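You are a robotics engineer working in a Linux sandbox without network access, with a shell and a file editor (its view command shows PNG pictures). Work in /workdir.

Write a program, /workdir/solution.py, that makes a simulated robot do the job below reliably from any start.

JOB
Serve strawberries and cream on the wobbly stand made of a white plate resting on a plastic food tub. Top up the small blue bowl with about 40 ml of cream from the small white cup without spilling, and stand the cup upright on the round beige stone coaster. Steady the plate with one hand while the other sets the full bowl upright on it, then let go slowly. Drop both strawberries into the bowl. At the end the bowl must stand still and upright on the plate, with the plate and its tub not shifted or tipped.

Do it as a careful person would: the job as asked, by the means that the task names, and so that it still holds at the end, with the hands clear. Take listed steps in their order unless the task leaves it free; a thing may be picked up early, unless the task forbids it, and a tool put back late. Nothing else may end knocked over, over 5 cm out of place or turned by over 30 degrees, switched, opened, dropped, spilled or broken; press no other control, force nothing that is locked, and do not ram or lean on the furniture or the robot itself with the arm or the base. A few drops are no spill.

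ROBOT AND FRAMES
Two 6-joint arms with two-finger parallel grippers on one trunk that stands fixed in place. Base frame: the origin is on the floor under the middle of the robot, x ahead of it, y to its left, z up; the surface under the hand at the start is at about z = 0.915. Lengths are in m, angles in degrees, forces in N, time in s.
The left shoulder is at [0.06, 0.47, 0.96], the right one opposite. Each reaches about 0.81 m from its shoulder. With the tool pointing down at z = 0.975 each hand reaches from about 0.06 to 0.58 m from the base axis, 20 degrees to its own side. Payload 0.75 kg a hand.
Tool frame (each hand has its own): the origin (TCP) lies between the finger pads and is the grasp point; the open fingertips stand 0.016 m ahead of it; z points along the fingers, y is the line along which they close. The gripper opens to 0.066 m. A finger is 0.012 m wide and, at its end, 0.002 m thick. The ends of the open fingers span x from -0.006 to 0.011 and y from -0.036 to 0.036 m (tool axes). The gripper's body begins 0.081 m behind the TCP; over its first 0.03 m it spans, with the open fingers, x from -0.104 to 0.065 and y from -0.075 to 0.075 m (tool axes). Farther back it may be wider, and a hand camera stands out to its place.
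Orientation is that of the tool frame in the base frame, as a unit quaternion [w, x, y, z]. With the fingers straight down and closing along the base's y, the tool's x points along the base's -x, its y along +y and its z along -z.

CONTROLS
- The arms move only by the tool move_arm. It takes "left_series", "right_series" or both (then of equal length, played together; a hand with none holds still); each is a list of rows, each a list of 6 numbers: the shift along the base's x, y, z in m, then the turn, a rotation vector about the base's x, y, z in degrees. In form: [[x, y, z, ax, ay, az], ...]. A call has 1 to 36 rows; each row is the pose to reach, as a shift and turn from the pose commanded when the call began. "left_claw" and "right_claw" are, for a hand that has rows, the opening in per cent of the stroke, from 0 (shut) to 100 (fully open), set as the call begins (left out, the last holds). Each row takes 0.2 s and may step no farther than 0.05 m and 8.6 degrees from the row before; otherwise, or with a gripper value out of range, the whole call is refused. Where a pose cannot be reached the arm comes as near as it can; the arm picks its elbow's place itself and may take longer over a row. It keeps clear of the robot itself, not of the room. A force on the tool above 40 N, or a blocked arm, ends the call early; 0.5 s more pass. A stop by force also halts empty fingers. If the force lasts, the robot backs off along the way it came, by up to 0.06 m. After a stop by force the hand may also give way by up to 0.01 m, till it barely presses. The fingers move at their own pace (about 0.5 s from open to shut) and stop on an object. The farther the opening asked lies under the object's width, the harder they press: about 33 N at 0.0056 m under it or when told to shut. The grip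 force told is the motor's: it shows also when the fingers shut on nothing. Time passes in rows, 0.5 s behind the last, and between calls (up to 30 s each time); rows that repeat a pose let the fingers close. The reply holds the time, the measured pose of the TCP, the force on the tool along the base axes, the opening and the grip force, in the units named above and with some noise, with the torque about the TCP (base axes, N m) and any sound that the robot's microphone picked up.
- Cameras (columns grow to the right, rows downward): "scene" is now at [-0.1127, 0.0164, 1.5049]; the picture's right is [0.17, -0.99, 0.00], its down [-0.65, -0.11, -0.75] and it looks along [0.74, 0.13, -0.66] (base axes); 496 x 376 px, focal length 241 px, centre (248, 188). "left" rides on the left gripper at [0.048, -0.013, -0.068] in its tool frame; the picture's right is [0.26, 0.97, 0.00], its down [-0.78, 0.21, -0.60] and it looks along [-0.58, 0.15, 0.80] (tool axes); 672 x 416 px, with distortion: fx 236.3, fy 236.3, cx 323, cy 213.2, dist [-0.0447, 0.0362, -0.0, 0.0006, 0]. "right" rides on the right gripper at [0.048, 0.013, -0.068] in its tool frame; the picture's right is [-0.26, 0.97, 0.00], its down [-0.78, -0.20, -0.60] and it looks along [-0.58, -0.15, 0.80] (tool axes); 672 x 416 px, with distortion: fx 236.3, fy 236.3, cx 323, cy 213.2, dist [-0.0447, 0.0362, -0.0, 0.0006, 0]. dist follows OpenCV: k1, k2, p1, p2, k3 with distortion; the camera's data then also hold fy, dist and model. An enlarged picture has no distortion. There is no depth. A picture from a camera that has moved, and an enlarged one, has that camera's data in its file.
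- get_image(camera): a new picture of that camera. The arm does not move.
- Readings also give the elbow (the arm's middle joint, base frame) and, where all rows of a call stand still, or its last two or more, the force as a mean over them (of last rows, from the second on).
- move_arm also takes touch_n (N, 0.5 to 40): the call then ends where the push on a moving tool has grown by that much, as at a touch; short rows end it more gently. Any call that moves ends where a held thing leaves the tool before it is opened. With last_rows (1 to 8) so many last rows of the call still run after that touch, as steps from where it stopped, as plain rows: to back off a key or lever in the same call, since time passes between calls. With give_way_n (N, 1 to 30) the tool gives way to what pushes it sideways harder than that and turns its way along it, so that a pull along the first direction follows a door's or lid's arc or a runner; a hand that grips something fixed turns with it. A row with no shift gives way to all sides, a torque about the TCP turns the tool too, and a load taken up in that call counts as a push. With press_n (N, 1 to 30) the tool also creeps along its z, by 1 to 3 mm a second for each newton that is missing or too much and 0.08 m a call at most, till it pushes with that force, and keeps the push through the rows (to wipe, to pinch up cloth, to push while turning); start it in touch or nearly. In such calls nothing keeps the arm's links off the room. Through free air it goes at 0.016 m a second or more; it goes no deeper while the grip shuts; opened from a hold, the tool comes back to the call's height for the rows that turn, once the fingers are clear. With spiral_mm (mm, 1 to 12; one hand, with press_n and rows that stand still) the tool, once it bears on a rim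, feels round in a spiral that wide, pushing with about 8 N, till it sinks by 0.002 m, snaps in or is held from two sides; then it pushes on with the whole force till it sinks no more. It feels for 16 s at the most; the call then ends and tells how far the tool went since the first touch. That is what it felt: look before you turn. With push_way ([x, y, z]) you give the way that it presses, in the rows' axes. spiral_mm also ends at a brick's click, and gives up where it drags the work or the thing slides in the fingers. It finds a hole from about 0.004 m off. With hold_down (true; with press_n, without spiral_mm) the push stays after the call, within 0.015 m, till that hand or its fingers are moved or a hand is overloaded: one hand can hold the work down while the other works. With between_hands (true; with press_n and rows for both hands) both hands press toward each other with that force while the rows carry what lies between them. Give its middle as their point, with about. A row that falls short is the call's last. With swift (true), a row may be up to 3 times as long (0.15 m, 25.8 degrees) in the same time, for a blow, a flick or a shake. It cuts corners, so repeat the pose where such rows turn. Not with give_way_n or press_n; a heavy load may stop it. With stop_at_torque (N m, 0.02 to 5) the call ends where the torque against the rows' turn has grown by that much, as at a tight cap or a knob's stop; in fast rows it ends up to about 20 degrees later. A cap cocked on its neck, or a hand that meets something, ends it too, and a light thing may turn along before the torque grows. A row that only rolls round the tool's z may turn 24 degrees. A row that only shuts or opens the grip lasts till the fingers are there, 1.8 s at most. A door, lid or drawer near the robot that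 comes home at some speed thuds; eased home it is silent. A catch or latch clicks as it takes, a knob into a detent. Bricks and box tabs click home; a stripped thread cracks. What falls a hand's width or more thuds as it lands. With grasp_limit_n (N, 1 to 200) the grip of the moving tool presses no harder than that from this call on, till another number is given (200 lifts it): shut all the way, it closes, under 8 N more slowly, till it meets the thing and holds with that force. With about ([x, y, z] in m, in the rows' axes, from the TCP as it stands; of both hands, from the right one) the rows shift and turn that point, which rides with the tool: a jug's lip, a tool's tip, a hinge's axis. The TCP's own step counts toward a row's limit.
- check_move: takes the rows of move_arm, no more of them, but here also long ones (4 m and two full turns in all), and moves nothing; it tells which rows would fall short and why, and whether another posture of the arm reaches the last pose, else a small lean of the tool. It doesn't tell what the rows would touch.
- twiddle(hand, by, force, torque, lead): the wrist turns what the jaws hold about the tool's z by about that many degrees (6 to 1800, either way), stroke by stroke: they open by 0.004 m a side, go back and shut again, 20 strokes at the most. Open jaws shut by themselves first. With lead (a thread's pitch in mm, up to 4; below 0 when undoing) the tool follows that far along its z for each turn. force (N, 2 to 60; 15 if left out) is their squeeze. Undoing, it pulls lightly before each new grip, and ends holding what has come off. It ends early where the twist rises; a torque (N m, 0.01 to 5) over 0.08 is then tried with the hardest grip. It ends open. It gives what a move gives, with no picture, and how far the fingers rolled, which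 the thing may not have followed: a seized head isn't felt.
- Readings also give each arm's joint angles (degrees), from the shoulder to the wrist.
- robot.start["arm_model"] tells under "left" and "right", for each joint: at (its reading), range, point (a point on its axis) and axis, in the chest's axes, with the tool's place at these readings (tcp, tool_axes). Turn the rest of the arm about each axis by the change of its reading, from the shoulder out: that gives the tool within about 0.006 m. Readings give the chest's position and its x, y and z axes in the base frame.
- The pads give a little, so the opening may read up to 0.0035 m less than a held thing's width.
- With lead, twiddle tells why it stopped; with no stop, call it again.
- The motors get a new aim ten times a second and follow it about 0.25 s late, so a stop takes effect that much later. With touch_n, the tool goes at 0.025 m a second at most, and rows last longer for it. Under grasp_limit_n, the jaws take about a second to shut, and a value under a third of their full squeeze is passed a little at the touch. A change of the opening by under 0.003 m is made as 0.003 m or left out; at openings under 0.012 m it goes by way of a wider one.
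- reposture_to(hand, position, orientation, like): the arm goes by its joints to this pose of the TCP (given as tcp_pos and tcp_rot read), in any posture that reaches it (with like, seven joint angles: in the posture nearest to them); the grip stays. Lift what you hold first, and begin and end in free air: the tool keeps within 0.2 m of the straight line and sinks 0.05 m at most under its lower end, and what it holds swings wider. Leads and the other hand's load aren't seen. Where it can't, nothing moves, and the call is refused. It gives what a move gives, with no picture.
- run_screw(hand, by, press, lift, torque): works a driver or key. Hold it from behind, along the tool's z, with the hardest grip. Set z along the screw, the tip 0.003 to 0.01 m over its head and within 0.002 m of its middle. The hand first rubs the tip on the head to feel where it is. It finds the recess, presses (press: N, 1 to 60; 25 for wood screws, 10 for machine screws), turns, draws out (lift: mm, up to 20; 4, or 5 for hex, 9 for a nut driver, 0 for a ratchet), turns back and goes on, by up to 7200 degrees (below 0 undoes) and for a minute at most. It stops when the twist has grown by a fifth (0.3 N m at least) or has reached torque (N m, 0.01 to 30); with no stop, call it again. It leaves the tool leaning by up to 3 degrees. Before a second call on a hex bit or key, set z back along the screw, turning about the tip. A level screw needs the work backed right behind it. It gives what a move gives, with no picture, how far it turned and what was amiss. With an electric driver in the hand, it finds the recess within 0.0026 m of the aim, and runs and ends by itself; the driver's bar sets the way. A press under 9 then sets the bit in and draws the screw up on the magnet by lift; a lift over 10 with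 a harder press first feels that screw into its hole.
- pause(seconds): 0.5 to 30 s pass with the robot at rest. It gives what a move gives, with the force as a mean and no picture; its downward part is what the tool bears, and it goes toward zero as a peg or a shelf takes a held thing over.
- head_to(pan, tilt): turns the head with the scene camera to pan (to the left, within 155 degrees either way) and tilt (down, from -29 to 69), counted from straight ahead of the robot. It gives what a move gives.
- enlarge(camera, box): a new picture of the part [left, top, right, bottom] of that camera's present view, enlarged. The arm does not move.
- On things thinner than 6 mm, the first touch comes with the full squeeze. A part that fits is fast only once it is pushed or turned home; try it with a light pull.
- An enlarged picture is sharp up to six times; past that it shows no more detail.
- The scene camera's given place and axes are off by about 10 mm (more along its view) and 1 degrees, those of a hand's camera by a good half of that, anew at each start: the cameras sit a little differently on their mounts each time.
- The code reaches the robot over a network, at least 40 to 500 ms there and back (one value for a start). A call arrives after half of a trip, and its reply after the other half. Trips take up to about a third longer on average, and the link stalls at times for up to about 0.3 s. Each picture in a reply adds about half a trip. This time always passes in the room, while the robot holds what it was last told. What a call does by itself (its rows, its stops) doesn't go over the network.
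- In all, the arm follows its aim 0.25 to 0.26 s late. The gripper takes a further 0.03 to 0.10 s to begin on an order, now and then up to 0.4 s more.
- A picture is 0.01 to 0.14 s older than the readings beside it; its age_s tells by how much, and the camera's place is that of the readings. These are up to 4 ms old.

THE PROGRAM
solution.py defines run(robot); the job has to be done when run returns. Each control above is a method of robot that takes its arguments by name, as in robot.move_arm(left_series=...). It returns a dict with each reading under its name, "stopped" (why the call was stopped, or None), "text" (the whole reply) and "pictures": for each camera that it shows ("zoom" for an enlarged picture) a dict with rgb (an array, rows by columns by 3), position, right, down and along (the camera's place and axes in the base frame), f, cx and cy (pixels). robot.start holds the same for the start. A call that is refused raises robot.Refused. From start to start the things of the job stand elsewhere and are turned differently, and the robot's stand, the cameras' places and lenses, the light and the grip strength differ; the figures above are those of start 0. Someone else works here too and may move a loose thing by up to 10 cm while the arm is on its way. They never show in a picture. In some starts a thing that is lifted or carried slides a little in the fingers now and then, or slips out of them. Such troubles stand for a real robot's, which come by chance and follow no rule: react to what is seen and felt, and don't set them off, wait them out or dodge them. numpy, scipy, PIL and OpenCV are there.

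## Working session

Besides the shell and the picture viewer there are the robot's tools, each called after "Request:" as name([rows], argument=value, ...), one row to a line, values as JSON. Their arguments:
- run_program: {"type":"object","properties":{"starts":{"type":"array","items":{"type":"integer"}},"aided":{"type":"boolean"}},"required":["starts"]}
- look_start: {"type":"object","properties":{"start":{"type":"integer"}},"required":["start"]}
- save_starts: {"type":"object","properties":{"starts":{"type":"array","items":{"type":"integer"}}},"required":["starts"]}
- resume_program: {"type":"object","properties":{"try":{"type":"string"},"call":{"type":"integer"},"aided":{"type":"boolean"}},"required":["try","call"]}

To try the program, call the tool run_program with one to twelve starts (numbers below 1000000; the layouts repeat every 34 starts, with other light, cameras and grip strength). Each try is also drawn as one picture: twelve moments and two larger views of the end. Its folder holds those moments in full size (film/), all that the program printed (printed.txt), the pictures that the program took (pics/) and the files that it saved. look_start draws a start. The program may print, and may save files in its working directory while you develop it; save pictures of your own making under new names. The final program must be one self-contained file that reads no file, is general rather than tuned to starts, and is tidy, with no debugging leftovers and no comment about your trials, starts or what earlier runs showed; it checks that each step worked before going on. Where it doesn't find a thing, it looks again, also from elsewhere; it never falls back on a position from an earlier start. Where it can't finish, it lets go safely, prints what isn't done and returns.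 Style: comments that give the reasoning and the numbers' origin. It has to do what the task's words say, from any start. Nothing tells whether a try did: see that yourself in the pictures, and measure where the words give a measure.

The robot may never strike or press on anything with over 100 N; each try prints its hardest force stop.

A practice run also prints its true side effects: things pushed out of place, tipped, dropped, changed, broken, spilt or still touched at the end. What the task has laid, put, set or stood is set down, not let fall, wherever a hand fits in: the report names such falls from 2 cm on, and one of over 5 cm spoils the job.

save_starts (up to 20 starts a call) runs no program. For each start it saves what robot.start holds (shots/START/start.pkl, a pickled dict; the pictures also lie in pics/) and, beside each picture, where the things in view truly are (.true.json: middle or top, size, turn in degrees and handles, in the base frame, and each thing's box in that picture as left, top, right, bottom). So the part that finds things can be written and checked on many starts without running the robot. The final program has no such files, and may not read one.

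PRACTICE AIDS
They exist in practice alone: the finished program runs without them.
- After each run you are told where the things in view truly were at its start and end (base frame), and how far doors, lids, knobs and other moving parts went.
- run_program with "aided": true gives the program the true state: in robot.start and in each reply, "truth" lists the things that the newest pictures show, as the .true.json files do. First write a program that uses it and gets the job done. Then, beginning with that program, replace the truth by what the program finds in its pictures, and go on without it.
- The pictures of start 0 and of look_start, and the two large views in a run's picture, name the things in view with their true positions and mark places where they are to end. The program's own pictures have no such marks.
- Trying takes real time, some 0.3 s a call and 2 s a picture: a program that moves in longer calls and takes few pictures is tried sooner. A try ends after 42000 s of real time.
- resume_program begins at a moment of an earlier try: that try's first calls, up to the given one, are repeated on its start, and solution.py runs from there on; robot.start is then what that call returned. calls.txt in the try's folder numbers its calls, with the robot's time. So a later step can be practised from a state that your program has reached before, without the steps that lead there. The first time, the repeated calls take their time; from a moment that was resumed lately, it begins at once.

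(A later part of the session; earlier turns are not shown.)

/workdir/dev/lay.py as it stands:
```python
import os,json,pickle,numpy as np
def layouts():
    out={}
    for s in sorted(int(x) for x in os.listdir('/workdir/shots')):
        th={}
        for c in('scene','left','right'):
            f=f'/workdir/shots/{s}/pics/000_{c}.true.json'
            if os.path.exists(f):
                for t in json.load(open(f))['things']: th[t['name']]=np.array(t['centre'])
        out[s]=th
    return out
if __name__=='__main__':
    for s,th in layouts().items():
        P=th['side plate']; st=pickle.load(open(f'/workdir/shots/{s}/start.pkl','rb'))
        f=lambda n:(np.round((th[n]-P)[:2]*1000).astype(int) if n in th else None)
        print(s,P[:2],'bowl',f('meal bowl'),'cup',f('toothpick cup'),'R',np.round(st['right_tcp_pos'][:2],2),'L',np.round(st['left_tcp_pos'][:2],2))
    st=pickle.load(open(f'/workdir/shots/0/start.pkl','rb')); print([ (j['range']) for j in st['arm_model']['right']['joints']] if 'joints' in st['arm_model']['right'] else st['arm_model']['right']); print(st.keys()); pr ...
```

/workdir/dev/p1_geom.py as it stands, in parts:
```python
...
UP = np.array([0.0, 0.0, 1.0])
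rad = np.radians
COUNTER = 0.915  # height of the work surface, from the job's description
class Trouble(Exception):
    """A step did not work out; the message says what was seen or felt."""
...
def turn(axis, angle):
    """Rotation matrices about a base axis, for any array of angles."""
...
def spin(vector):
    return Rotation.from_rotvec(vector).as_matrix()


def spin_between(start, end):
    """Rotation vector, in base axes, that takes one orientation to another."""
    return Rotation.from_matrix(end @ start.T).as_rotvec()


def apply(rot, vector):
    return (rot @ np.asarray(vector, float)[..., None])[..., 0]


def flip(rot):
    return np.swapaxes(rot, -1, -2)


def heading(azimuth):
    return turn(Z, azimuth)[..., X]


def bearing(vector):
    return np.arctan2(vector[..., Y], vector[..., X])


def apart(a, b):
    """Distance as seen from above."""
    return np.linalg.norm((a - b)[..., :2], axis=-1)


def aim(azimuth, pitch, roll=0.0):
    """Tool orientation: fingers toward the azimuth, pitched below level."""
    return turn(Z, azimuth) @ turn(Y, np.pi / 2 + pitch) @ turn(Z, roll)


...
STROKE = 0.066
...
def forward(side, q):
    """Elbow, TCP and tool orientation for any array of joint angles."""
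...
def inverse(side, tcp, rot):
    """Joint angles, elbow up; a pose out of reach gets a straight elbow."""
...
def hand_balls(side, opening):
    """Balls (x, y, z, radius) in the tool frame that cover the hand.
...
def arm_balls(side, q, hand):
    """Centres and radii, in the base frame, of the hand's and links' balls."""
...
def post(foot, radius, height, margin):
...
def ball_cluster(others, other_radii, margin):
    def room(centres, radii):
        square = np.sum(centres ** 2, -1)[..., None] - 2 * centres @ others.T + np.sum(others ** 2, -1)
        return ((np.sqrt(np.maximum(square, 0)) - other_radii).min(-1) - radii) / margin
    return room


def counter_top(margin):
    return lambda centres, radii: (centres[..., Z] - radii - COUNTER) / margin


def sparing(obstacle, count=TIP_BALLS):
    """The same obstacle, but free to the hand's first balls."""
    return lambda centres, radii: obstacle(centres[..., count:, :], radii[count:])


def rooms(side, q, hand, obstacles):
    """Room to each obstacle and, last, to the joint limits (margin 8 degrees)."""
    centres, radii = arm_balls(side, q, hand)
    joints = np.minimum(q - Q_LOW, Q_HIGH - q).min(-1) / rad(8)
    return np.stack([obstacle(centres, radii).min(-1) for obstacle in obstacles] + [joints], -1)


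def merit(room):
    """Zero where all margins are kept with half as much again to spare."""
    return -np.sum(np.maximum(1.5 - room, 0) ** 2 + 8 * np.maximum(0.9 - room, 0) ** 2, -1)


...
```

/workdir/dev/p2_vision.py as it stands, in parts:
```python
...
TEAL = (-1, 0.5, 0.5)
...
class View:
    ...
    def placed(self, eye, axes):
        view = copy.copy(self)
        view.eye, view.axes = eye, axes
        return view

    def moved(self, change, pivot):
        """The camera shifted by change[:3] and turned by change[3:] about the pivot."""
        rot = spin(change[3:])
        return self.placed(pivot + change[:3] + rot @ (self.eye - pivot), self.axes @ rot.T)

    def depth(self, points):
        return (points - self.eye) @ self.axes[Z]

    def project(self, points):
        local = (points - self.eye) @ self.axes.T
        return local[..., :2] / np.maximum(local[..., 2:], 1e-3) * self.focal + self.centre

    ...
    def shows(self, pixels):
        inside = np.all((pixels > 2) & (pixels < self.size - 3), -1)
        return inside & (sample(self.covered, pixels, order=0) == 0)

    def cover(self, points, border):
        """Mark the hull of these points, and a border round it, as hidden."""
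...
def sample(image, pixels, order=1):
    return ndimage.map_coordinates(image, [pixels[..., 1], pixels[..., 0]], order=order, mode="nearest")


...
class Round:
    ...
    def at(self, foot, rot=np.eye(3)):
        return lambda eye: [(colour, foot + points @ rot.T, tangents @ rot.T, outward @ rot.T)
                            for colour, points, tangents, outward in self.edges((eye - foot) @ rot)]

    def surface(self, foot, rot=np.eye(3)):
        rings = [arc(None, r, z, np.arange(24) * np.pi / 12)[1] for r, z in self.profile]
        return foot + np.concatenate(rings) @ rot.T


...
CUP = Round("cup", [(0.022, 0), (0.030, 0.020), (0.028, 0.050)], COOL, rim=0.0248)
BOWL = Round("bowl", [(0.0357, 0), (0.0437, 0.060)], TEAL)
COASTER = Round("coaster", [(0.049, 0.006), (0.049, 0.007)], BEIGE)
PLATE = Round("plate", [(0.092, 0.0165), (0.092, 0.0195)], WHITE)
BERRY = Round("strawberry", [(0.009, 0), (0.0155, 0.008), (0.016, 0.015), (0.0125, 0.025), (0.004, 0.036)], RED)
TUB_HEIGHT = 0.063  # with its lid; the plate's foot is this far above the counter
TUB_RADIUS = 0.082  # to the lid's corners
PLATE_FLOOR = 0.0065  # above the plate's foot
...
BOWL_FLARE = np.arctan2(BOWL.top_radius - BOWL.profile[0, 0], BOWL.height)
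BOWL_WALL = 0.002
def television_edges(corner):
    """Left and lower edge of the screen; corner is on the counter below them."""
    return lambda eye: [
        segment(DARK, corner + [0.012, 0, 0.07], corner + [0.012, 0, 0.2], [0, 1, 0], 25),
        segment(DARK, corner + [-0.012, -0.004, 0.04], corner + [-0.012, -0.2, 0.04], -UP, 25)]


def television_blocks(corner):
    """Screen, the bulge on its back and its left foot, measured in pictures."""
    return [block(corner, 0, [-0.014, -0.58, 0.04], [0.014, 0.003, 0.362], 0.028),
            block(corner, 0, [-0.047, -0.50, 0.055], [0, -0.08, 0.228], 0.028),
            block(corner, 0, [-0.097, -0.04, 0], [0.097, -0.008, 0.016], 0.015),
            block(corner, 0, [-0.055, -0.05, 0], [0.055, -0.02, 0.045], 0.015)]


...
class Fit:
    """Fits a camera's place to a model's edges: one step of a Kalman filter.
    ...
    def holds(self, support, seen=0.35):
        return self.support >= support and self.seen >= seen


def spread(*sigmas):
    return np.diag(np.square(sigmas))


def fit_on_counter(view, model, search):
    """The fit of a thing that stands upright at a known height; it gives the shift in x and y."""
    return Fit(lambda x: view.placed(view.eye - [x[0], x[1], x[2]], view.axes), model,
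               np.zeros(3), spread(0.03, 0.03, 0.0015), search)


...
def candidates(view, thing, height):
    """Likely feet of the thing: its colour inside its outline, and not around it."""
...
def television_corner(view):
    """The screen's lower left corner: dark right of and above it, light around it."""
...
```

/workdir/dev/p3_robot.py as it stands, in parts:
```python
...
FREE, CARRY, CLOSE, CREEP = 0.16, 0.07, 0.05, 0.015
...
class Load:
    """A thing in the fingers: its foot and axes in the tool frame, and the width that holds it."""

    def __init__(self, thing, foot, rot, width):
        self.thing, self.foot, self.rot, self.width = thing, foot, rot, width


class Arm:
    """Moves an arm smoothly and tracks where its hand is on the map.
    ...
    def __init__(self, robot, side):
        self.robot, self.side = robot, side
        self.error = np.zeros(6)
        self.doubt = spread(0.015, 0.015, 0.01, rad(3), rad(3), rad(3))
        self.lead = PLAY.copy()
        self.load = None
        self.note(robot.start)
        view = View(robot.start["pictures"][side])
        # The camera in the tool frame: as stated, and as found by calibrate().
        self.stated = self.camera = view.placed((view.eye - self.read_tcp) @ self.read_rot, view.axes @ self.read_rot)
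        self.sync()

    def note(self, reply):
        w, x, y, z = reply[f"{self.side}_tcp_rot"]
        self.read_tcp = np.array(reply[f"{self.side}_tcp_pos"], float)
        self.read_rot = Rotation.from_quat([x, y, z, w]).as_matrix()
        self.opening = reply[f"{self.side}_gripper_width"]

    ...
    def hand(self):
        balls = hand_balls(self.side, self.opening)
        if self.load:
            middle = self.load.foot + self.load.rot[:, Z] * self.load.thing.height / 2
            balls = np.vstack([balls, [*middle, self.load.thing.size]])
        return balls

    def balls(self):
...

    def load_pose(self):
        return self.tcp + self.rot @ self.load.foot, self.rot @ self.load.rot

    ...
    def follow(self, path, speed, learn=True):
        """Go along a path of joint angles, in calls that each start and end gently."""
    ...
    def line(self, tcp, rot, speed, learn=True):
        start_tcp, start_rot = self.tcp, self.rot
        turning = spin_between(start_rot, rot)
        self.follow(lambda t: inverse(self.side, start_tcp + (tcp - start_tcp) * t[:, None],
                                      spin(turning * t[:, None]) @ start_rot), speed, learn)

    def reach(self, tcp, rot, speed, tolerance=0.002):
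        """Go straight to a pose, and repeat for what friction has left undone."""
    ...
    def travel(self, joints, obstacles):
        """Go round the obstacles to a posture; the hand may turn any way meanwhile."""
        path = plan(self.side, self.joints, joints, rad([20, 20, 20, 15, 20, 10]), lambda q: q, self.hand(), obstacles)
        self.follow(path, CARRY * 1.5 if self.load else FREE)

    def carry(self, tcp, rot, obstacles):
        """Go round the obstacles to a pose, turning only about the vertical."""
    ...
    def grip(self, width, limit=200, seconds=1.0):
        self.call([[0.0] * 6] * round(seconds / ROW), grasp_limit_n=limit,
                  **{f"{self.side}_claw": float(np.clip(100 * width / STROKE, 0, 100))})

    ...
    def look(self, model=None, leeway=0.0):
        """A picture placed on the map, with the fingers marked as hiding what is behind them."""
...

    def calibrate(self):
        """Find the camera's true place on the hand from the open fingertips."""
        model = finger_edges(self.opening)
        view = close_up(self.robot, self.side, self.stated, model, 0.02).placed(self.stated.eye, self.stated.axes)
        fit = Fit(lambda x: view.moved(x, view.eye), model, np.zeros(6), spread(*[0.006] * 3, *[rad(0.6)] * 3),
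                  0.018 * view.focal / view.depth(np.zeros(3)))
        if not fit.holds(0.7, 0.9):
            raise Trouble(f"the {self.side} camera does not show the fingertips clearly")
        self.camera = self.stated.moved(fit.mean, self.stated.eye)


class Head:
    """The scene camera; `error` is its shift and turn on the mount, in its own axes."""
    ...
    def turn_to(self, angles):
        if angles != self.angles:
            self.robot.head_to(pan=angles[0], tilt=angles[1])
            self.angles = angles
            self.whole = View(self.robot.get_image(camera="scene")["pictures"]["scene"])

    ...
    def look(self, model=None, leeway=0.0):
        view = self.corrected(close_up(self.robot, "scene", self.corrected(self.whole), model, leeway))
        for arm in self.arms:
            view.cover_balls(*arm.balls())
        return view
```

View /workdir/pics/a.png

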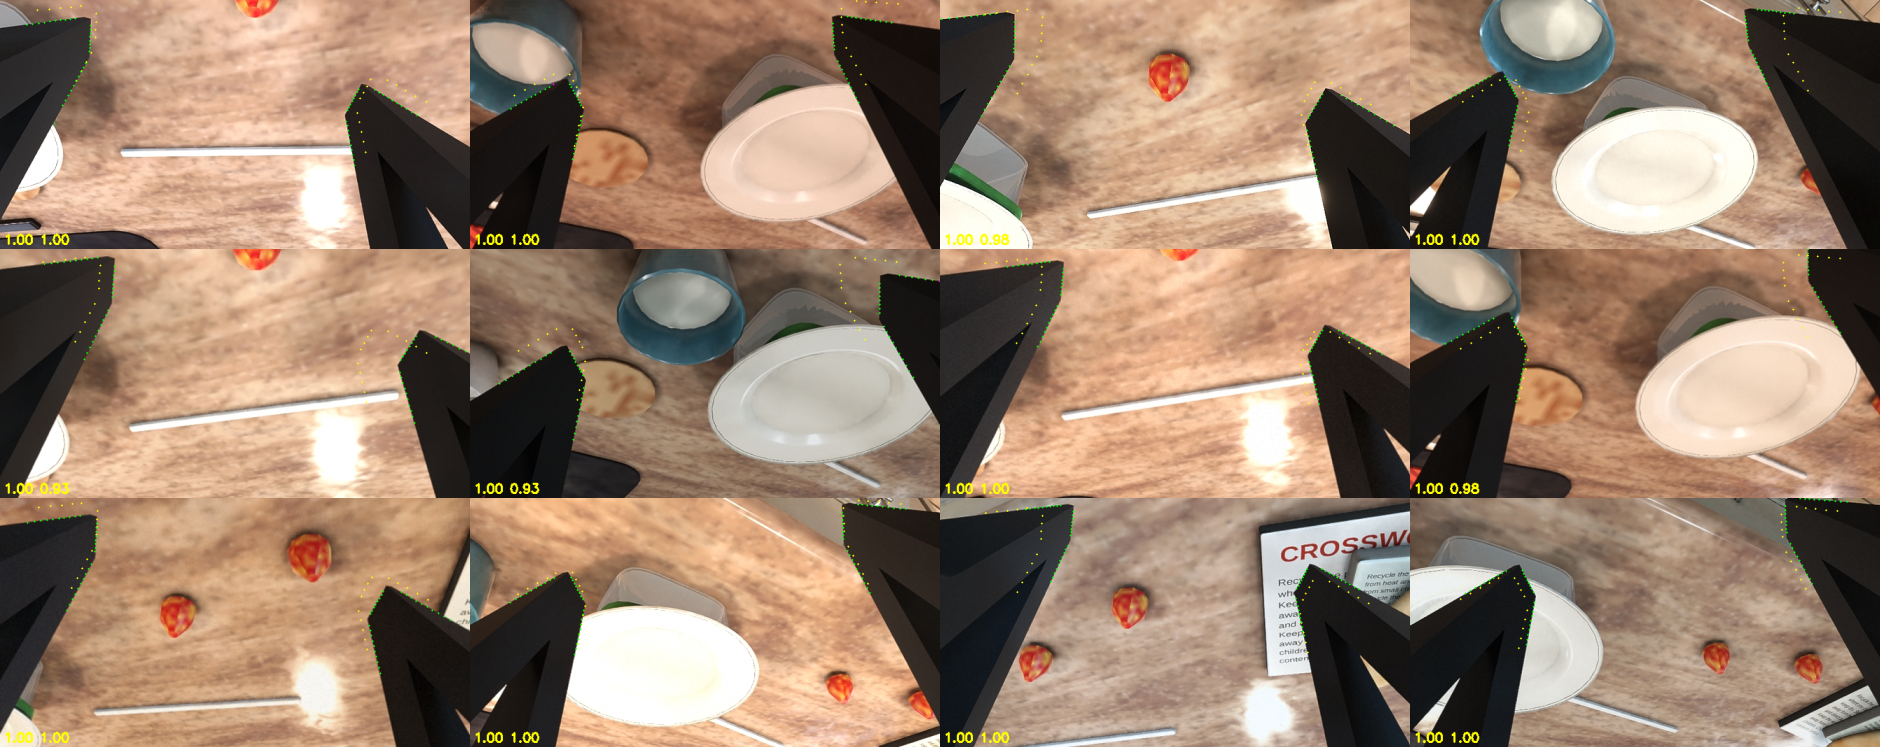

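```bash
cd /workdir/dev && python3 - <<'EOF'
s=open('p3_robot.py').read()
s=s.replace('''        self.thing, self.foot, self.rot, self.width = thing, foot, rot, width
''','''        self.item, self.foot, self.rot = item, foot, rot

    def tool_pose(self, foot, axes):
        """The pose of the tool that gives the thing this foot and these axes."""
        rot = axes @ flip(self.rot)
        return foot - apply(rot, self.foot), rot

    def ball(self):
        shape = self.item.shape
        return np.append(self.foot + self.rot[:, Z] * shape.height / 2, shape.size)
''').replace('''"""A thing in the fingers: its foot and axes in the tool frame, and the width that holds it."""

    def __init__(self, thing, foot, rot, width):''','''"""A thing in the fingers, with its foot and axes in the tool frame."""

    def __init__(self, item, foot, rot):''')
s=s.replace('''        if self.load:
            middle = self.load.foot + self.load.rot[:, Z] * self.load.thing.height / 2
            balls = np.vstack([balls, [*middle, self.load.thing.size]])
        return balls
''','''        return np.vstack([balls, self.load.ball()]) if self.load else balls
''')
s=s.replace('''    def load_pose(self):
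''','''    def hold(self, item, azimuth):
        """Take over a mapped thing as the load; its x axis is to point to the azimuth."""
        self.load = Load(item, (item.foot - self.tcp) @ self.rot, self.rot.T @ turn(Z, azimuth))
        item.foot = None

    def load_pose(self):
''')
s=s.replace('''        self.load = None
        self.note(robot.start)''','''        self.load = None
        self.landmark = None  # the thing that was last looked at
        self.note(robot.start)''')
s=s.replace('''    def calibrate(self):''','''    def check_load(self):
        """See how the load lies in the fingers now; tells whether it is there."""
        load, shape = self.load, self.load.item.shape
        view = self.look(shape.at(*self.load_pose()), 0.012).placed(self.camera.eye, self.camera.axes)
        fit = Fit(lambda x: view.moved(x, np.zeros(3)), shape.at(load.foot, load.rot), np.zeros(6),
                  spread(*[0.004] * 3, *[rad(5)] * 3), 0.01 * view.focal / view.depth(load.ball()[:3]))
        if fit.holds(0.45, 0.25):
            back = spin(-fit.mean[3:])
            load.foot, load.rot = back @ (load.foot - fit.mean[:3]), back @ load.rot
        return fit.holds(0.45, 0.25)

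    def calibrate(self):''')
open('p3_robot.py','w').write(s)
EOF
cat > p4_map.py <<'EOF'


# --------------------------------------------------------------------- map

# Pan and tilt in degrees: first the view of the whole counter, then others.
HEAD_POSES = [(-8, 42), (-26, 46), (14, 46), (-8, 33)]


class Item:
    """A thing on the map. Its foot is None while it is in a hand or not found."""

    def __init__(self, shape, level=COUNTER):
        self.shape, self.level, self.foot = shape, level, None
        self.name = shape.name

    @property
    def model(self):
        return self.shape.at(self.foot)

    @property
    def top(self):
        return self.foot + UP * self.shape.height


class Scene:
    """Where the things stand, as the head camera sees them."""

    def __init__(self, head, arms):
        self.head, self.arms = head, arms
        self.plate = Item(PLATE, COUNTER + TUB_HEIGHT)
        self.bowl, self.cup, self.coaster = Item(BOWL), Item(CUP), Item(COASTER)
        self.berries = [Item(BERRY), Item(BERRY)]
        self.items = [self.plate, self.bowl, self.cup, self.coaster, *self.berries]
        self.television = None
        self.levelled = False

    def standing(self, but=None):
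        return [item for item in self.items if item.foot is not None and item is not but]

    def obstacles(self, arm, target=None, leeway=0.0):
        """What the arm must clear; the fingertips may come close to the target and the counter.

        The margins cover the map's error and the arm's sag; leeway adds to them.
        """
        def about(item, obstacle):
            return sparing(obstacle) if item is target else obstacle

        found = [sparing(counter_top(0.014 + leeway)) if target else counter_top(0.03 + leeway)]
        for item in self.standing():
            lift = PLATE_FLOOR if item is self.plate else 0  # the plate's rim overhangs
            found.append(about(item, post(item.foot + UP * lift, item.shape.radius, item.shape.height - lift,
                                          0.012 + leeway)))
        if self.plate.foot is not None:
            found.append(about(self.plate, post(self.plate.foot - UP * TUB_HEIGHT, TUB_RADIUS, TUB_HEIGHT,
                                                0.012 + leeway)))
        if self.television is not None:
            found += television_blocks(self.television, leeway)
        return found + [ball_cluster(*other.balls(), 0.03 + leeway) for other in self.arms if other is not arm]

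    def hide(self, view, item, foot):
        """Mark what other things hide of an item at this foot."""
        for other in self.standing(but=item):
            if abs(other.top[Z] - foot[Z] - item.shape.height) > 0.015 and view.eye[Z] > other.top[Z]:
                in_front = other.top[Z] > foot[Z] + item.shape.height
            else:
                in_front = apart(view.eye, other.foot) < apart(view.eye, foot)
            if in_front and other is not self.coaster:
                view.cover(other.shape.surface(other.foot), 0.002)

    def measure(self, eye, item, guess, leeway):
        """Fit the item's outline near a guess, in an enlarged picture; gives the foot, or None."""
        model = item.shape.at(guess)
        view = eye.look(model, leeway)
        self.hide(view, item, guess)
        search = leeway * view.focal / view.depth(guess)
        if item is self.plate and not self.levelled:
            # The plate's known size and height tell how the head camera is truly tilted, and how high.
            fit = Fit(lambda x: view.moved(np.append(x[:3] - [x[6], x[7], 0], x[3:6]), view.eye), model, np.zeros(8),
                      spread(*[0.01] * 3, *[rad(1)] * 3, 0.05, 0.05), search)
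            if not fit.holds(0.75, 0.7):
                return None
            self.head.error += (fit.mean[:6].reshape(2, 3) @ view.axes.T).ravel()
            self.levelled = True
            return guess + [*fit.mean[6:], 0]
        fit = fit_on_counter(view, model, search)
        return guess + [*fit.mean[:2], 0] if fit.holds(0.6) else None

    def seek(self, eye, item):
        """Search one camera's whole view for the item."""
        whole = eye.look()
        for other in self.standing(but=item):
            whole.cover(other.shape.surface(other.foot), 0.001)
        for guess in candidates(whole, item.shape, item.level):
            foot = self.measure(eye, item, guess, 0.022)
            if foot is not None and all(apart(foot, other.foot) > 0.02 for other in self.standing(but=item)):
                return foot
        return None

    def locate(self, item):
        """Make sure of the item's place: where it was, else anywhere, from several sides."""
        self.head.turn_to(HEAD_POSES[0])
        if item.foot is not None:
            item.foot = self.measure(self.head, item, item.foot, 0.012)
        for angles in HEAD_POSES:
            if item.foot is None:
                self.head.turn_to(angles)
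                item.foot = self.seek(self.head, item)
        self.head.turn_to(HEAD_POSES[0])
        return item.foot is not None

    def find_television(self):
        for angles in HEAD_POSES:
            self.head.turn_to(angles)
            corner = television_corner(self.head.look())
            if corner is not None:
                view = self.head.look(television_edges(corner), 0.04)
                fit = fit_on_counter(view, television_edges(corner), 0.03 * view.focal / view.depth(corner))
                self.television = corner + [*fit.mean[:2], 0] if fit.holds(0.5) else corner
                return

    def sight(self, arm, item):
        """Correct the hand's place on the map by what its camera shows of the item."""
        if arm.landmark is not item:
            arm.doubt += spread(0.004, 0.004, 0.002, 0, 0, 0)  # the map's error from thing to thing
            arm.landmark = item
        sigma = np.sqrt(np.diag(arm.doubt))
        leeway = 0.006 + 2 * np.hypot(sigma[:3].max(), sigma[3:].max() * np.linalg.norm(item.top - arm.tcp))
        view = arm.look(item.model, leeway)
        self.hide(view, item, item.foot)
        if arm.load:
            view.cover(arm.load.item.shape.surface(*arm.load_pose()), 0.002)
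        tcp = arm.tcp
        fit = Fit(lambda x: view.moved(x, tcp), item.model, np.zeros(6), arm.doubt,
                  leeway * view.focal / np.linalg.norm(item.top - view.eye))
        if not fit.holds(0.55, 0.25):
            raise Trouble(f"the {arm.side} camera does not show the {item.name} where it was")
        arm.error = np.append(arm.error[:3] + fit.mean[:3],
                              spin_between(np.eye(3), spin(fit.mean[3:]) @ spin(arm.error[3:])))
        arm.doubt = fit.cov + spread(*[0.0005] * 3, *[rad(0.2)] * 3)
EOF
python3 - <<'EOF'
s=open('/workdir/dev/p2_vision.py').read()
s=s.replace('def television_blocks(corner):','def television_blocks(corner, leeway):').replace('0.362], 0.028)','0.362], 0.028 + leeway)').replace('0.228], 0.028)','0.228], 0.028 + leeway)').replace('0.016], 0.015)','0.016], 0.015 + leeway)').replace('0.045], 0.015)','0.045], 0.015 + leeway)')
open('/workdir/dev/p2_vision.py','w').write(s)
EOF
cat > p5_job.py <<'EOF'


# --------------------------------------------------------------------- job

AZIMUTHS = rad(np.arange(-180, 180, 7.5))
CUP_GRIP = 0.030  # TCP above the cup's foot: the pads then lie on its belly
PORTION = 40e-6  # cubic metres of cream
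# Folded in front of the shoulder and turned outward, an arm leaves the head's view free.
TUCKED = {"left": rad([20, -37, 106, 0, 111, 0]), "right": rad([-20, -37, 106, 0, 111, 0])}


def way_in(tcp, rot, distances):
    """Poses on the straight way along the fingers to a pose, on a new last axis."""
    return tcp[..., None, :] - np.array(distances)[:, None] * rot[..., None, :, Z], rot[..., None, :, :]


def rate(side, poses, hand, obstacles):
    """Merit of each option, judged by the least room over its poses."""
    return merit(rooms(side, inverse(side, *poses), hand, obstacles).min(-2))


def best(merits):
    return np.unravel_index(np.argmax(merits), merits.shape)


def pouring_pose(load, bowl, azimuth, tilt):
    """The cup's lip just short of the bowl's middle, its lowest point 10 mm over the rim."""
    axes = turn(Z, azimuth) @ turn(Y, tilt)
    foot_radius = CUP.profile[0, 0]
    hanging = np.maximum(CUP.height * np.cos(tilt) - (CUP.top_radius - foot_radius) * np.sin(tilt), 0.012)
    lip = bowl.top - 0.005 * heading(azimuth) + UP * (0.010 + hanging)[..., None]
    return load.tool_pose(lip - apply(axes, [CUP.top_radius, 0, CUP.height]), axes)


class Gauge:
    """Measures the cream added to the bowl by its level on the far wall, seen from the head."""

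    HEIGHTS = np.arange(0.006, 0.058, 0.00025)

    def __init__(self, scene):
        self.scene = scene
        self.first = self.levels()
        if np.sum(~np.isnan(self.first)) < 8:
            raise Trouble("the cream's level in the bowl does not show")

    @staticmethod
    def radius(height):
        return BOWL.profile[0, 0] - BOWL_WALL + height * np.tan(BOWL_FLARE)

    @classmethod
    def far_wall(cls, foot, eye, heights):
        angles = bearing(foot - eye) + rad(np.linspace(-66, 66, 45))
        return foot + heading(angles)[:, None] * cls.radius(heights)[:, None] + UP * heights[:, None]

    def levels(self):
        """Height of the cream's edge along the far wall; nan where it is hidden."""
        bowl = self.scene.bowl
        view = self.scene.head.look(bowl.model, 0.006)
        self.scene.hide(view, bowl, bowl.foot)
        fit = fit_on_counter(view, bowl.model, 0.004 * view.focal / view.depth(bowl.foot))
        if not fit.holds(0.5, 0.25):
            raise Trouble("the bowl is no longer where it was")
        pixels = fit.view_of(fit.mean).project(self.far_wall(bowl.foot, view.eye, self.HEIGHTS))
        teal = np.minimum(sample(view.measure(TEAL), pixels), 0.6)
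        rough, fine = (ndimage.gaussian_filter1d(teal, sigma, order=1) for sigma in (8, 2))
        levels = np.full(len(teal), np.nan)
        for k, peak in enumerate(rough.argmax(1)):
            near = slice(max(peak - 8, 0), peak + 9)
            if rough[k, peak] > 0.007 and view.shows(pixels[k, near]).all():
                levels[k] = np.average(self.HEIGHTS[near], weights=np.maximum(fine[k, near], 1e-6) ** 2)
        return levels

    def added(self):
        rises = self.levels() - self.first
        if np.sum(~np.isnan(rises)) < 5:
            raise Trouble("the cream's level in the bowl is hidden")
        rise = np.nanmedian(rises)
        return np.pi * self.radius(np.nanmedian(self.first) + rise / 2) ** 2 * rise


class Job:
    def __init__(self, robot):
        self.robot = robot
        self.left, self.right = self.arms = Arm(robot, "left"), Arm(robot, "right")
        self.head = Head(robot, self.arms)
        self.scene = Scene(self.head, self.arms)
        self.gauge = None

    # Pieces that several steps use

    def tuck_blind(self, arm):
        """Draw the hand straight back to the shoulder, which needs no map; then turn aside."""
        start, goal = arm.joints, TUCKED[arm.side]
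        folded = np.array([start[0], *goal[1:5], start[5]])
        arm.follow(lambda t: start + (folded - start) * t[:, None], FREE)
        arm.follow(lambda t: folded + (goal - folded) * t[:, None], FREE)

    def tuck(self, arm):
        arm.travel(TUCKED[arm.side], self.scene.obstacles(arm, leeway=0.01))

    def introduce(self, arm, item):
        """From well above an item, find the hand's camera and then the hand itself on the map."""
        obstacles = self.scene.obstacles(arm, leeway=0.03)
        rots = aim(AZIMUTHS[:, None], rad([65, 75, 85]))
        poses = way_in(item.top, rots, [0.15])
        joints = inverse(arm.side, *poses)[..., 0, :]
        merits = rate(arm.side, poses, arm.hand(), obstacles) - 0.2 * np.sum(joints[..., [3, 5]] ** 2, -1)
        arm.grip(STROKE, seconds=0.4)
        arm.travel(joints[best(merits)], obstacles)
        arm.calibrate()
        self.scene.sight(arm, item)

    def approach(self, arm, item, tcp, rot, distances):
        """Come in along the fingers, with a look at the item from each distance."""
        stops = way_in(tcp, rot, distances)[0]
        arm.travel(inverse(arm.side, stops[0], rot), self.scene.obstacles(arm, leeway=0.005))
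        self.scene.sight(arm, item)
        for stop in stops[1:]:
            arm.reach(stop, rot, CLOSE, 0.003)
            self.scene.sight(arm, item)
        if np.linalg.norm(arm.tcp - stops[-1]) > 0.002:
            arm.reach(stops[-1], rot, CLOSE, 0.0015)
            self.scene.sight(arm, item)
        arm.reach(tcp, rot, CLOSE, 0.0015)

    def touch_down(self, arm, tcp, rot):
        """Lower by small steps till the hand stops following: friction hides the force of a touch."""
        for height in np.arange(0.004, -0.016, -0.002):
            arm.line(tcp + UP * height, rot, CREEP, learn=False)
            if arm.tcp[Z] - tcp[Z] - height > 0.0035:
                return
        raise Trouble(f"the {arm.load.item.name} finds no support")

    # The cup

    def rate_pours(self, load, azimuths):
        """Room while pouring toward each azimuth, and how much of the level the head then sees."""
        arm, bowl = self.right, self.scene.bowl
        poses = pouring_pose(load, bowl, azimuths[..., None], rad([0, 25, 45, 65]))
        hand = hand_balls(arm.side, 2 * CUP.radius)
        merits = rate(arm.side, poses, hand, self.scene.obstacles(arm))
        eye = self.head.whole.eye
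        wall = Gauge.far_wall(bowl.foot, eye, np.array([0.035]))[::3, 0]
        rays = (wall - eye) / np.linalg.norm(wall - eye, axis=1, keepdims=True)
        centres, radii = arm_balls(arm.side, inverse(arm.side, *poses), np.vstack([hand, load.ball()]))
        misses = np.sum((centres - eye) ** 2, -1)[..., None] - ((centres - eye) @ rays.T) ** 2
        free = np.all(misses > radii[:, None] ** 2, -2).mean(-1)[..., 1:].min(-1)
        return merits - 12 * np.maximum(0.5 - free, 0)

    def choose_cup_grasp(self):
        """The cup keeps its pitch in the hand, so that must suit taking, pouring and setting down."""
        arm, scene = self.right, self.scene
        hand, options = hand_balls(arm.side, STROKE), []
        for pitch in rad([40, 45, 50, 55, 60, 67]):
            rots = aim(AZIMUTHS, pitch)
            level = aim(0, pitch).T
            take = rate(arm.side, way_in(scene.cup.foot + UP * CUP_GRIP, rots, [0, 0.04, 0.09]), hand,
                        scene.obstacles(arm, scene.cup))
            put = rate(arm.side, way_in(scene.coaster.top + UP * CUP_GRIP, rots, [0, 0.03, 0.06]), hand,
                       scene.obstacles(arm, scene.coaster))
            pour = self.rate_pours(Load(scene.cup, level @ (-UP * CUP_GRIP), level), AZIMUTHS)
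            take -= 0.05 * np.sum(inverse(arm.side, scene.cup.top, rots)[:, [3, 5]] ** 2, -1)
            options.append((take.max() + put.max() + pour.max(), AZIMUTHS[take.argmax()], pitch))
        return max(options)[1:]

    def take_cup(self):
        arm, cup = self.right, self.scene.cup
        azimuth, pitch = self.choose_cup_grasp()
        arm.grip(STROKE, seconds=0.4)
        self.approach(arm, cup, cup.foot + UP * CUP_GRIP, aim(azimuth, pitch), [0.09, 0.055, 0.03])
        arm.grip(0, limit=30, seconds=1.6)
        if not 0.050 < arm.opening < 0.063:
            raise Trouble("the fingers did not close on the cup")
        arm.hold(cup, azimuth)
        arm.check_load()
        foot, _ = arm.load_pose()
        arm.reach(*arm.load.tool_pose(foot + UP * 0.04, turn(Z, azimuth)), CLOSE, 0.004)
        if not arm.check_load():
            raise Trouble("the cup is not in the hand")

    def pour(self):
        arm, scene = self.right, self.scene
        azimuth = AZIMUTHS[np.argmax(self.rate_pours(arm.load, AZIMUTHS))]

        def pose(tilt):
            return pouring_pose(arm.load, scene.bowl, azimuth, np.asarray(tilt))

        def tip(start, end, speed):
            arm.follow(lambda t: inverse(arm.side, *pose(start + (end - start) * t)), speed)

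        tcp, rot = pose(0.0)
        arm.carry(tcp + UP * 0.025, rot, scene.obstacles(arm))
        arm.check_load()
        scene.sight(arm, scene.bowl)
        arm.reach(*pose(0.0), CLOSE)
        scene.sight(arm, scene.bowl)
        arm.reach(*pose(0.0), CLOSE)
        tilt, added = rad(12), 0.0
        tip(0.0, tilt, CARRY)
        while added < PORTION - 1.5e-6 and tilt < rad(95):
            step = rad(np.clip((PORTION - added) / 5e-6, 1, 4))
            tip(tilt, tilt + step, CLOSE)
            tilt += step
            self.robot.pause(seconds=1.0)
            added = self.gauge.added()
        tip(tilt, 0.0, CARRY)
        arm.reach(tcp + UP * 0.02, rot, CLOSE, 0.005)
        return self.gauge.added()

    def stand_cup(self):
        arm, scene = self.right, self.scene
        cup, coaster = scene.cup, scene.coaster
        tcps, rots = arm.load.tool_pose(coaster.top, turn(Z, AZIMUTHS))
        merits = rate(arm.side, way_in(tcps, rots, [0, 0.03, 0.06]), hand_balls(arm.side, STROKE),
                      scene.obstacles(arm, coaster))
        merits -= 0.05 * np.sum(inverse(arm.side, tcps, rots)[:, [3, 5]] ** 2, -1)
        axes = turn(Z, AZIMUTHS[merits.argmax()])
        arm.carry(*arm.load.tool_pose(coaster.top + UP * 0.06, axes), scene.obstacles(arm))
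        arm.check_load()
        for height in (0.025, 0.008):
            scene.sight(arm, coaster)
            arm.reach(*arm.load.tool_pose(coaster.top + UP * height, axes), CLOSE)
        self.touch_down(arm, *arm.load.tool_pose(coaster.top, axes))
        cup.level = coaster.top[Z]
        cup.foot = np.append(arm.load_pose()[0][:2], cup.level)
        arm.load = None
        arm.grip(STROKE)
        scene.sight(arm, cup)
        arm.line(arm.tcp - 0.07 * arm.rot[:, Z], arm.rot, CLOSE)

    def survey(self):
        for arm in self.arms:
            self.tuck_blind(arm)
        for item in self.scene.items:
            self.scene.locate(item)
        self.scene.find_television()
        self.head.turn_to(HEAD_POSES[0])


def run(robot):
    job = Job(robot)
    job.survey()
    job.gauge = Gauge(job.scene)
    job.introduce(job.right, job.scene.plate)
    job.take_cup()
    print(job.pour())
    job.stand_cup()
    job.tuck(job.right)
EOF
cat > f1.py <<'EOF'
import time,sys
exec(''.join(open(f).read() for f in('p1_geom.py','p2_vision.py','p3_robot.py','p4_map.py','p5_job.py')))
from lay import layouts
np.set_printoptions(precision=1,suppress=True,linewidth=200)
def fake(th):
    j=Job.__new__(Job); arms=[]
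    for s in('left','right'):
        a=Arm.__new__(Arm); a.side=s; a.error=np.zeros(6); _,a.read_tcp,a.read_rot=forward(s,TUCKED[s]); a.opening=STROKE; a.load=None; arms.append(a)
    j.left,j.right=j.arms=arms; j.head=Head(None,arms); j.head.whole=type('V',(),dict(eye=np.array([-.11,-.02,1.505])))
    sc=j.scene=Scene(j.head,arms); P=th['side plate']; g=lambda p,z=COUNTER:np.array([p[0],p[1],z])
    sc.plate.foot=g(P,.978); sc.bowl.foot=g(th['meal bowl']); sc.cup.foot=g(th['toothpick cup']); sc.coaster.foot=g(P+[.16,-.13,0]); sc.berries[0].foot=g(P+[-.01,.24,0]); sc.berries[1].foot=g(P+[-.04,.36,0]); sc.television=g(P+[0,-.309,0])
    return j
NAMES='counter plate bowl cup coaster b b tub tv tvback tvfoot tvfoot2 arm joints'.split()
def worst(side,poses,hand,obs,names=NAMES):
    r=rooms(side,inverse(side,*poses),hand,obs).min(-2); return f'{names[r.argmin()]}:{r.min():.1f}'
if __name__=='__main__':
  for s,th in layouts().items():
    j=fake(th); sc=j.scene; t=time.time(); az,p=j.choose_cup_grasp(); h=hand_balls('right',STROKE); lv=aim(0,p).T; ld=Load(sc.cup,lv@(-UP*CUP_GRIP),lv)
    pr=j.rate_pours(ld,AZIMUTHS); ap=AZIMUTHS[pr.argmax()]
    put=rate('right',way_in(sc.coaster.top+UP*CUP_GRIP,aim(AZIMUTHS,p),[0,.03,.06]),h,sc.obstacles(j.right,sc.coaster)); aq=AZIMUTHS[put.argmax()]
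    pp=pouring_pose(ld,sc.bowl,np.array([ap]),rad([0,25,45,65]))
    print(s,f'az {np.degrees(az):.0f} p {np.degrees(p):.0f}',worst('right',way_in(sc.cup.foot+UP*CUP_GRIP,aim(az,p),[0,.04,.09]),h,sc.obstacles(j.right,sc.cup)),
      f'| pour {np.degrees(ap):.0f} {pr.max():.1f}',worst('right',pp,h,sc.obstacles(j.right)),f'| put {np.degrees(aq):.0f}',worst('right',way_in(sc.coaster.top+UP*CUP_GRIP,aim(aq,p),[0,.03,.06]),h,sc.obstacles(j.right,sc.coaster)),f'{time.time()-t:.1f}s')
EOF
python3 f1.py
```

```text
0 az -22 p 40 tv:0.9 | pour 0 -17.4 tv:-0.2 | put 22 tv:1.3 0.2s
2 az -60 p 45 tv:0.7 | pour -82 -2.1 tv:0.7 | put 7 plate:0.6 0.2s
3 az -45 p 50 cup:1.1 | pour -68 -4.0 tv:0.5 | put -7 plate:1.0 0.2s
4 az -60 p 45 tvfoot:1.0 | pour 22 -2.0 tv:0.7 | put 22 plate:1.5 0.2s
5 az -45 p 45 cup:1.1 | pour -68 -1.6 tv:0.9 | put 0 plate:0.5 0.2s
6 az -38 p 55 cup:1.1 | pour -105 -0.0 plate:1.5 | put 7 plate:1.5 0.2s
7 az -38 p 50 cup:1.1 | pour -98 -0.1 tv:1.2 | put 22 plate:1.7 0.2s
8 az -75 p 50 tv:0.8 | pour -90 -0.9 tv:0.7 | put -7 plate:1.0 0.2s
9 az -60 p 50 cup:1.1 | pour 45 -0.0 tv:1.8 | put 22 plate:1.7 0.2s
10 az -45 p 45 cup:1.1 | pour 68 -0.0 bowl:2.0 | put 22 plate:1.5 0.2s
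11 az -45 p 55 cup:1.1 | pour -90 -0.0 joints:1.4 | put 7 plate:1.5 0.2s
12 az -53 p 45 cup:1.1 | pour 68 -0.4 tv:0.9 | put 22 tv:1.2 0.2s
13 az -45 p 50 cup:1.1 | pour -98 -0.0 tv:1.4 | put 22 plate:1.7 0.2s
14 az -38 p 40 cup:1.1 | pour -53 -12.7 tv:-0.0 | put 22 joints:0.8 0.2s
15 az -30 p 40 cup:1.1 | pour 68 -0.0 tv:1.4 | put 22 tv:1.3 0.2s
16 az -38 p 50 cup:1.1 | pour 98 -0.0 tv:1.3 | put 15 plate:1.3 0.2s
17 az -53 p 55 cup:1.1 | pour -75 -0.7 tv:1.0 | put 0 plate:1.5 0.2s
18 az -53 p 50 cup:1.1 | pour 7 -3.2 tv:0.9 | put 22 plate:1.7 0.2s
19 az -45 p 40 cup:1.1 | pour 75 -0.5 tv:0.8 | put 22 tv:1.3 0.2s
22 az -53 p 50 cup:1.1 | pour 53 -0.0 joints:1.8 | put 22 plate:1.7 0.2s
23 az -82 p 40 cup:1.1 | pour -68 -7.0 tv:0.2 | put 15 plate:0.7 0.2s
25 az -60 p 40 tv:0.7 | pour 75 -0.0 bowl:2.1 | put 15 plate:0.7 0.2s
26 az -30 p 40 cup:1.1 | pour 38 -1.4 tv:0.7 | put 22 joints:1.2 0.2s
28 az -30 p 55 cup:1.1 | pour -98 -0.0 tv:1.8 | put 7 plate:1.5 0.2s
29 az -60 p 50 tv:0.5 | pour -68 -2.7 tv:0.9 | put -7 plate:1.0 0.2s
30 az -68 p 40 tv:0.3 | pour 0 -14.6 tv:-0.0 | put 22 tv:1.3 0.2s
31 az -30 p 45 cup:1.1 | pour 38 -1.5 tv:1.0 | put 15 plate:1.0 0.2s
32 az -53 p 40 cup:1.1 | pour 68 -0.2 tv:1.1 | put 22 tv:1.3 0.2s
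33 az -68 p 45 tv:0.1 | pour 60 -0.2 tv:1.0 | put 30 tv:0.9 0.2s
34 az -22 p 40 tv:0.9 | pour 0 -17.4 tv:-0.2 | put 22 tv:1.3 0.2s
35 az -53 p 40 tv:0.9 | pour 82 -0.0 tv:1.6 | put 22 tv:1.3 0.2s
```

```bash
cd /workdir/dev && cat > f2.py <<'EOF'
exec(open('f1.py').read().split("if __name__")[0])
for s,th in layouts().items():
    if s not in (0,2,3,5,8,14,18,23,25,29,30,33): continue
    j=fake(th); sc=j.scene; h=hand_balls('right',STROKE); print(s)
    for p in rad([30,35,40,45,55,65]):
        G=.034
        tk=rate('right',way_in(sc.cup.foot+UP*G,aim(AZIMUTHS,p),[0,.04,.09]),h,sc.obstacles(j.right,sc.cup)); az=AZIMUTHS[tk.argmax()]
        o=f'   p {np.degrees(p):.0f} take {np.degrees(az):4.0f} {tk.max():5.1f} '+worst('right',way_in(sc.cup.foot+UP*G,aim(az,p),[0,.04,.09]),h,sc.obstacles(j.right,sc.cup))
        res=[]
        for psi in rad([-60,-40,-20,0,20,40,60]):
            lv=aim(psi,p).T; ld=Load(sc.cup,lv@(-UP*G),lv); pr=j.rate_pours(ld,AZIMUTHS); ap=AZIMUTHS[pr.argmax()]
            res.append((pr.max(),f'psi {np.degrees(psi):3.0f} dir {np.degrees(ap):4.0f} {pr.max():5.1f} '+worst('right',pouring_pose(ld,sc.bowl,np.array([ap]),rad([0,25,45,65])),h,sc.obstacles(j.right))))
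        o+=' | '+max(res)[1]
        c=sc.coaster.top+UP*G+.012*heading(bearing(sc.coaster.foot-sc.plate.foot))
        put=rate('right',way_in(c,aim(AZIMUTHS,p),[0,.03,.06]),h,sc.obstacles(j.right,sc.coaster)); aq=AZIMUTHS[put.argmax()]
        print(o,f'| put {np.degrees(aq):.0f} {put.max():5.1f}',worst('right',way_in(c,aim(aq,p),[0,.03,.06]),h,sc.obstacles(j.right,sc.coaster)))
EOF
python3 f2.py
```

```text
0
   p 30 take  -53  -9.5 coaster:0.3 | psi -20 dir  -45  -4.1 tv:0.8 | put 15  -0.8 bowl:0.8
   p 35 take  -22  -1.4 bowl:0.7 | psi -20 dir  -30  -6.0 tv:0.7 | put 15  -0.0 plate:1.3
   p 40 take  -30  -0.4 bowl:1.0 | psi -20 dir    0  -6.3 tv:0.7 | put 15  -0.0 tv:1.5
   p 45 take  -45  -0.1 cup:1.3 | psi -20 dir    0  -7.1 tv:0.6 | put 0  -0.0 plate:1.5
   p 55 take  -45  -1.2 tv:0.7 | psi -20 dir    0 -21.6 joints:-0.2 | put -15  -0.0 plate:1.9
   p 65 take  -38 -11.1 tv:-0.1 | psi  40 dir -105 -34.8 tv:-0.8 | put -7  -0.0 tv:1.7
2
   p 30 take  -60  -0.8 counter:0.7 | psi   0 dir   22  -2.7 tv:0.9 | put 0 -28.2 plate:-0.6
   p 35 take  -68  -0.2 tv:1.2 | psi   0 dir   22  -2.5 tv:0.9 | put 0  -8.6 plate:0.1
   p 40 take  -60  -0.3 tv:1.0 | psi   0 dir  -68  -1.6 plate:1.0 | put 0  -0.5 plate:0.8
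   p 45 take  -60  -1.1 tv:0.7 | psi   0 dir   22  -2.4 tv:0.9 | put 0  -0.0 plate:1.5
   p 55 take  -60  -7.3 tv:0.1 | psi   0 dir   15  -3.4 joints:0.8 | put -15  -0.0 plate:1.9
   p 65 take  -60 -19.9 tv:-0.5 | psi -20 dir -165  -4.6 joints:0.5 | put -30  -0.0 joints:1.6
3
   p 30 take  -53  -7.5 bowl:0.1 | psi   0 dir   30  -3.6 joints:0.8 | put 15 -37.1 bowl:-1.0
   p 35 take  -53  -0.5 bowl:0.9 | psi -20 dir   45  -3.0 tv:1.1 | put -7 -12.2 plate:-0.2
   p 40 take  -53  -0.0 cup:1.3 | psi   0 dir  -60  -2.3 plate:1.0 | put -7  -1.1 plate:0.7
   p 45 take  -53  -0.1 cup:1.3 | psi   0 dir  -68  -2.3 joints:0.8 | put -7  -0.1 plate:1.2
   p 55 take  -53  -0.2 tv:1.1 | psi -20 dir  -38  -4.9 tv:0.6 | put -15  -0.0 plate:1.9
   p 65 take  -53  -3.3 tv:0.4 | psi -60 dir   90  -7.5 bowl:0.5 | put -7  -0.0 tv:1.7
5
   p 30 take  -53  -1.1 counter:0.7 | psi -20 dir   22  -2.8 tv:1.4 | put 7 -39.2 bowl:-0.9
   p 35 take  -45  -0.1 cup:1.3 | psi -20 dir   22  -2.0 tv:1.4 | put 0 -12.9 plate:0.1
   p 40 take  -45  -0.0 cup:1.3 | psi   0 dir  -68  -1.5 plate:1.0 | put 0  -0.9 plate:0.8
   p 45 take  -45  -0.4 joints:1.0 | psi   0 dir  -68  -1.8 tv:0.8 | put 0  -0.0 bowl:1.4
   p 55 take  -30  -9.0 tv:-0.0 | psi -60 dir   53  -8.3 bowl:0.4 | put -7  -0.0 bowl:2.2
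   p 65 take  -53 -51.2 joints:-1.1 | psi  40 dir -105 -12.1 tv:-0.1 | put -7 -38.6 joints:-1.1
8
   p 30 take  -60  -0.8 counter:0.7 | psi   0 dir   15  -2.0 tv:1.5 | put -53 -29.7 plate:-0.6
   p 35 take  -53  -0.1 cup:1.3 | psi   0 dir   15  -2.0 tv:1.5 | put -7 -14.1 plate:-0.2
   p 40 take  -68  -0.1 cup:1.3 | psi   0 dir  -82  -0.8 plate:1.0 | put -7  -1.3 plate:0.7
   p 45 take  -68  -0.2 tv:1.1 | psi   0 dir  -82  -0.7 tv:1.0 | put -7  -0.1 plate:1.2
   p 55 take  -75  -2.0 tv:0.5 | psi   0 dir   22  -2.4 joints:1.0 | put -45  -0.0 plate:1.7
   p 65 take  -75 -12.1 tv:-0.2 | psi -20 dir -172  -0.4 tv:1.0 | put -45  -0.0 joints:1.9
14
   p 30 take  -38  -1.3 counter:0.7 | psi -20 dir  -53  -3.8 tv:0.7 | put 15  -0.7 joints:0.9
   p 35 take  -30  -0.1 cup:1.3 | psi -20 dir  -53  -4.5 tv:0.6 | put 15  -0.3 joints:1.0
   p 40 take  -53  -0.0 cup:1.3 | psi -40 dir    7  -6.4 bowl:0.8 | put 15  -0.0 joints:1.5
   p 45 take  -45  -0.1 cup:1.3 | psi -40 dir   15  -5.9 bowl:0.9 | put 0  -0.0 plate:1.5
   p 55 take  -53  -0.3 tv:1.0 | psi -20 dir    0  -8.4 tv:0.4 | put -15  -0.0 plate:1.9
   p 65 take  -53  -4.0 tv:0.3 | psi  20 dir -135 -14.7 tv:-0.2 | put -30  -0.0 joints:1.6
18
   p 30 take  -68  -0.8 counter:0.7 | psi   0 dir   15  -2.7 tv:0.8 | put 7  -7.8 plate:0.1
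   p 35 take  -68  -0.1 cup:1.3 | psi -20 dir   38  -2.5 joints:1.0 | put 7  -1.9 plate:0.6
   p 40 take  -53  -0.0 cup:1.3 | psi -20 dir   38  -2.3 tv:0.9 | put 7  -0.1 plate:1.2
   p 45 take  -68  -0.1 cup:1.3 | psi -20 dir   38  -2.5 tv:0.8 | put 0  -0.0 plate:1.5
   p 55 take  -75  -0.2 tv:1.2 | psi  20 dir -135  -1.2 joints:0.7 | put -45  -0.0 plate:1.7
   p 65 take  -60  -2.3 tv:0.5 | psi   0 dir  172  -2.7 tv:0.5 | put -45  -0.0 joints:1.9
23
   p 30 take  -82  -1.9 bowl:0.7 | psi -20 dir  -68  -3.3 plate:0.7 | put 15  -5.7 joints:0.3
   p 35 take  -82  -0.5 bowl:0.9 | psi -20 dir  -68  -3.0 tv:0.7 | put 7  -1.9 plate:0.6
   p 40 take  -82  -0.1 bowl:1.3 | psi -20 dir  -53  -4.4 tv:0.7 | put 7  -0.1 plate:1.2
   p 45 take  -82  -0.1 cup:1.3 | psi -20 dir    7  -4.1 tv:0.8 | put 0  -0.0 plate:1.5
   p 55 take  -60  -0.2 tv:1.1 | psi -20 dir    7  -5.1 tv:0.7 | put -45  -0.0 plate:1.7
   p 65 take  -60  -3.0 tv:0.4 | psi  20 dir -142  -8.6 tv:0.1 | put -45  -0.0 joints:1.9
25
   p 30 take  -68  -0.9 counter:0.7 | psi -20 dir   90  -0.0 bowl:1.5 | put 15  -4.1 joints:0.3
   p 35 take  -68  -0.4 tv:1.0 | psi -20 dir   98  -0.0 bowl:1.5 | put 7  -1.9 plate:0.6
   p 40 take  -60  -0.9 tv:0.7 | psi -20 dir   98  -0.0 bowl:1.5 | put 7  -0.1 plate:1.2
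   p 45 take  -75  -2.4 tv:0.5 | psi -20 dir  105  -0.0 bowl:1.6 | put 0  -0.0 plate:1.5
   p 55 take  -75 -10.4 tv:-0.1 | psi -20 dir  120  -0.0 bowl:1.7 | put -45  -0.0 plate:1.7
   p 65 take  -82 -26.5 tv:-0.7 | psi  20 dir  112  -0.0 plate:1.5 | put -45  -0.0 joints:1.9
29
   p 30 take  -60  -0.8 counter:0.7 | psi   0 dir   30  -3.0 joints:1.0 | put 15 -37.1 bowl:-1.0
   p 35 take  -53  -0.1 cup:1.3 | psi   0 dir   30  -2.9 joints:1.2 | put 22 -11.1 bowl:-0.1
   p 40 take  -53  -0.2 tv:1.1 | psi   0 dir  -60  -2.2 plate:1.0 | put 0  -1.0 plate:0.8
   p 45 take  -60  -0.7 tv:0.8 | psi   0 dir  -60  -2.1 tv:1.2 | put 0  -0.0 bowl:1.3
   p 55 take  -60  -5.4 tv:0.2 | psi -20 dir  -45  -3.5 tv:0.8 | put -15  -0.0 plate:1.9
   p 65 take  -60 -18.1 tv:-0.4 | psi -40 dir   90  -6.0 tv:0.8 | put -7  -0.0 tv:1.7
30
   p 30 take  -68  -3.7 bowl:0.6 | psi -20 dir  -53  -3.4 tv:0.8 | put 15  -0.4 plate:1.0
   p 35 take  -68  -2.3 tv:0.6 | psi -20 dir  -38  -5.2 tv:0.7 | put 15  -0.0 plate:1.3
   p 40 take  -68  -5.2 tv:0.3 | psi -20 dir    0  -5.7 tv:0.8 | put 15  -0.0 tv:1.5
   p 45 take  -60  -9.5 tv:-0.0 | psi -20 dir    0  -6.1 tv:0.7 | put 0  -0.0 plate:1.5
   p 55 take  -75 -23.5 tv:-0.6 | psi -20 dir    0 -14.6 joints:0.1 | put -15  -0.0 plate:1.9
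   p 65 take  -60 -44.1 tv:-1.2 | psi  20 dir -135 -27.4 tv:-0.4 | put -7  -0.0 tv:1.7
33
   p 30 take  -53  -1.5 counter:0.7 | psi   0 dir   53  -1.1 tv:0.8 | put 38 -27.4 tv:-0.4
   p 35 take  -53  -1.8 tv:0.6 | psi   0 dir   60  -0.7 tv:0.8 | put 15 -10.3 bowl:-0.1
   p 40 take  -68  -3.8 tv:0.4 | psi   0 dir   60  -0.4 tv:0.9 | put 22  -1.0 bowl:0.8
   p 45 take  -68  -6.7 tv:0.1 | psi   0 dir   60  -0.2 tv:1.0 | put -7  -0.1 plate:1.2
   p 55 take  -53 -19.4 tv:-0.5 | psi   0 dir   60  -2.1 joints:0.5 | put -15  -0.0 plate:1.9
   p 65 take  -53 -32.7 tv:-0.9 | psi -40 dir -165  -0.3 bowl:1.0 | put -30  -0.0 joints:1.6
```

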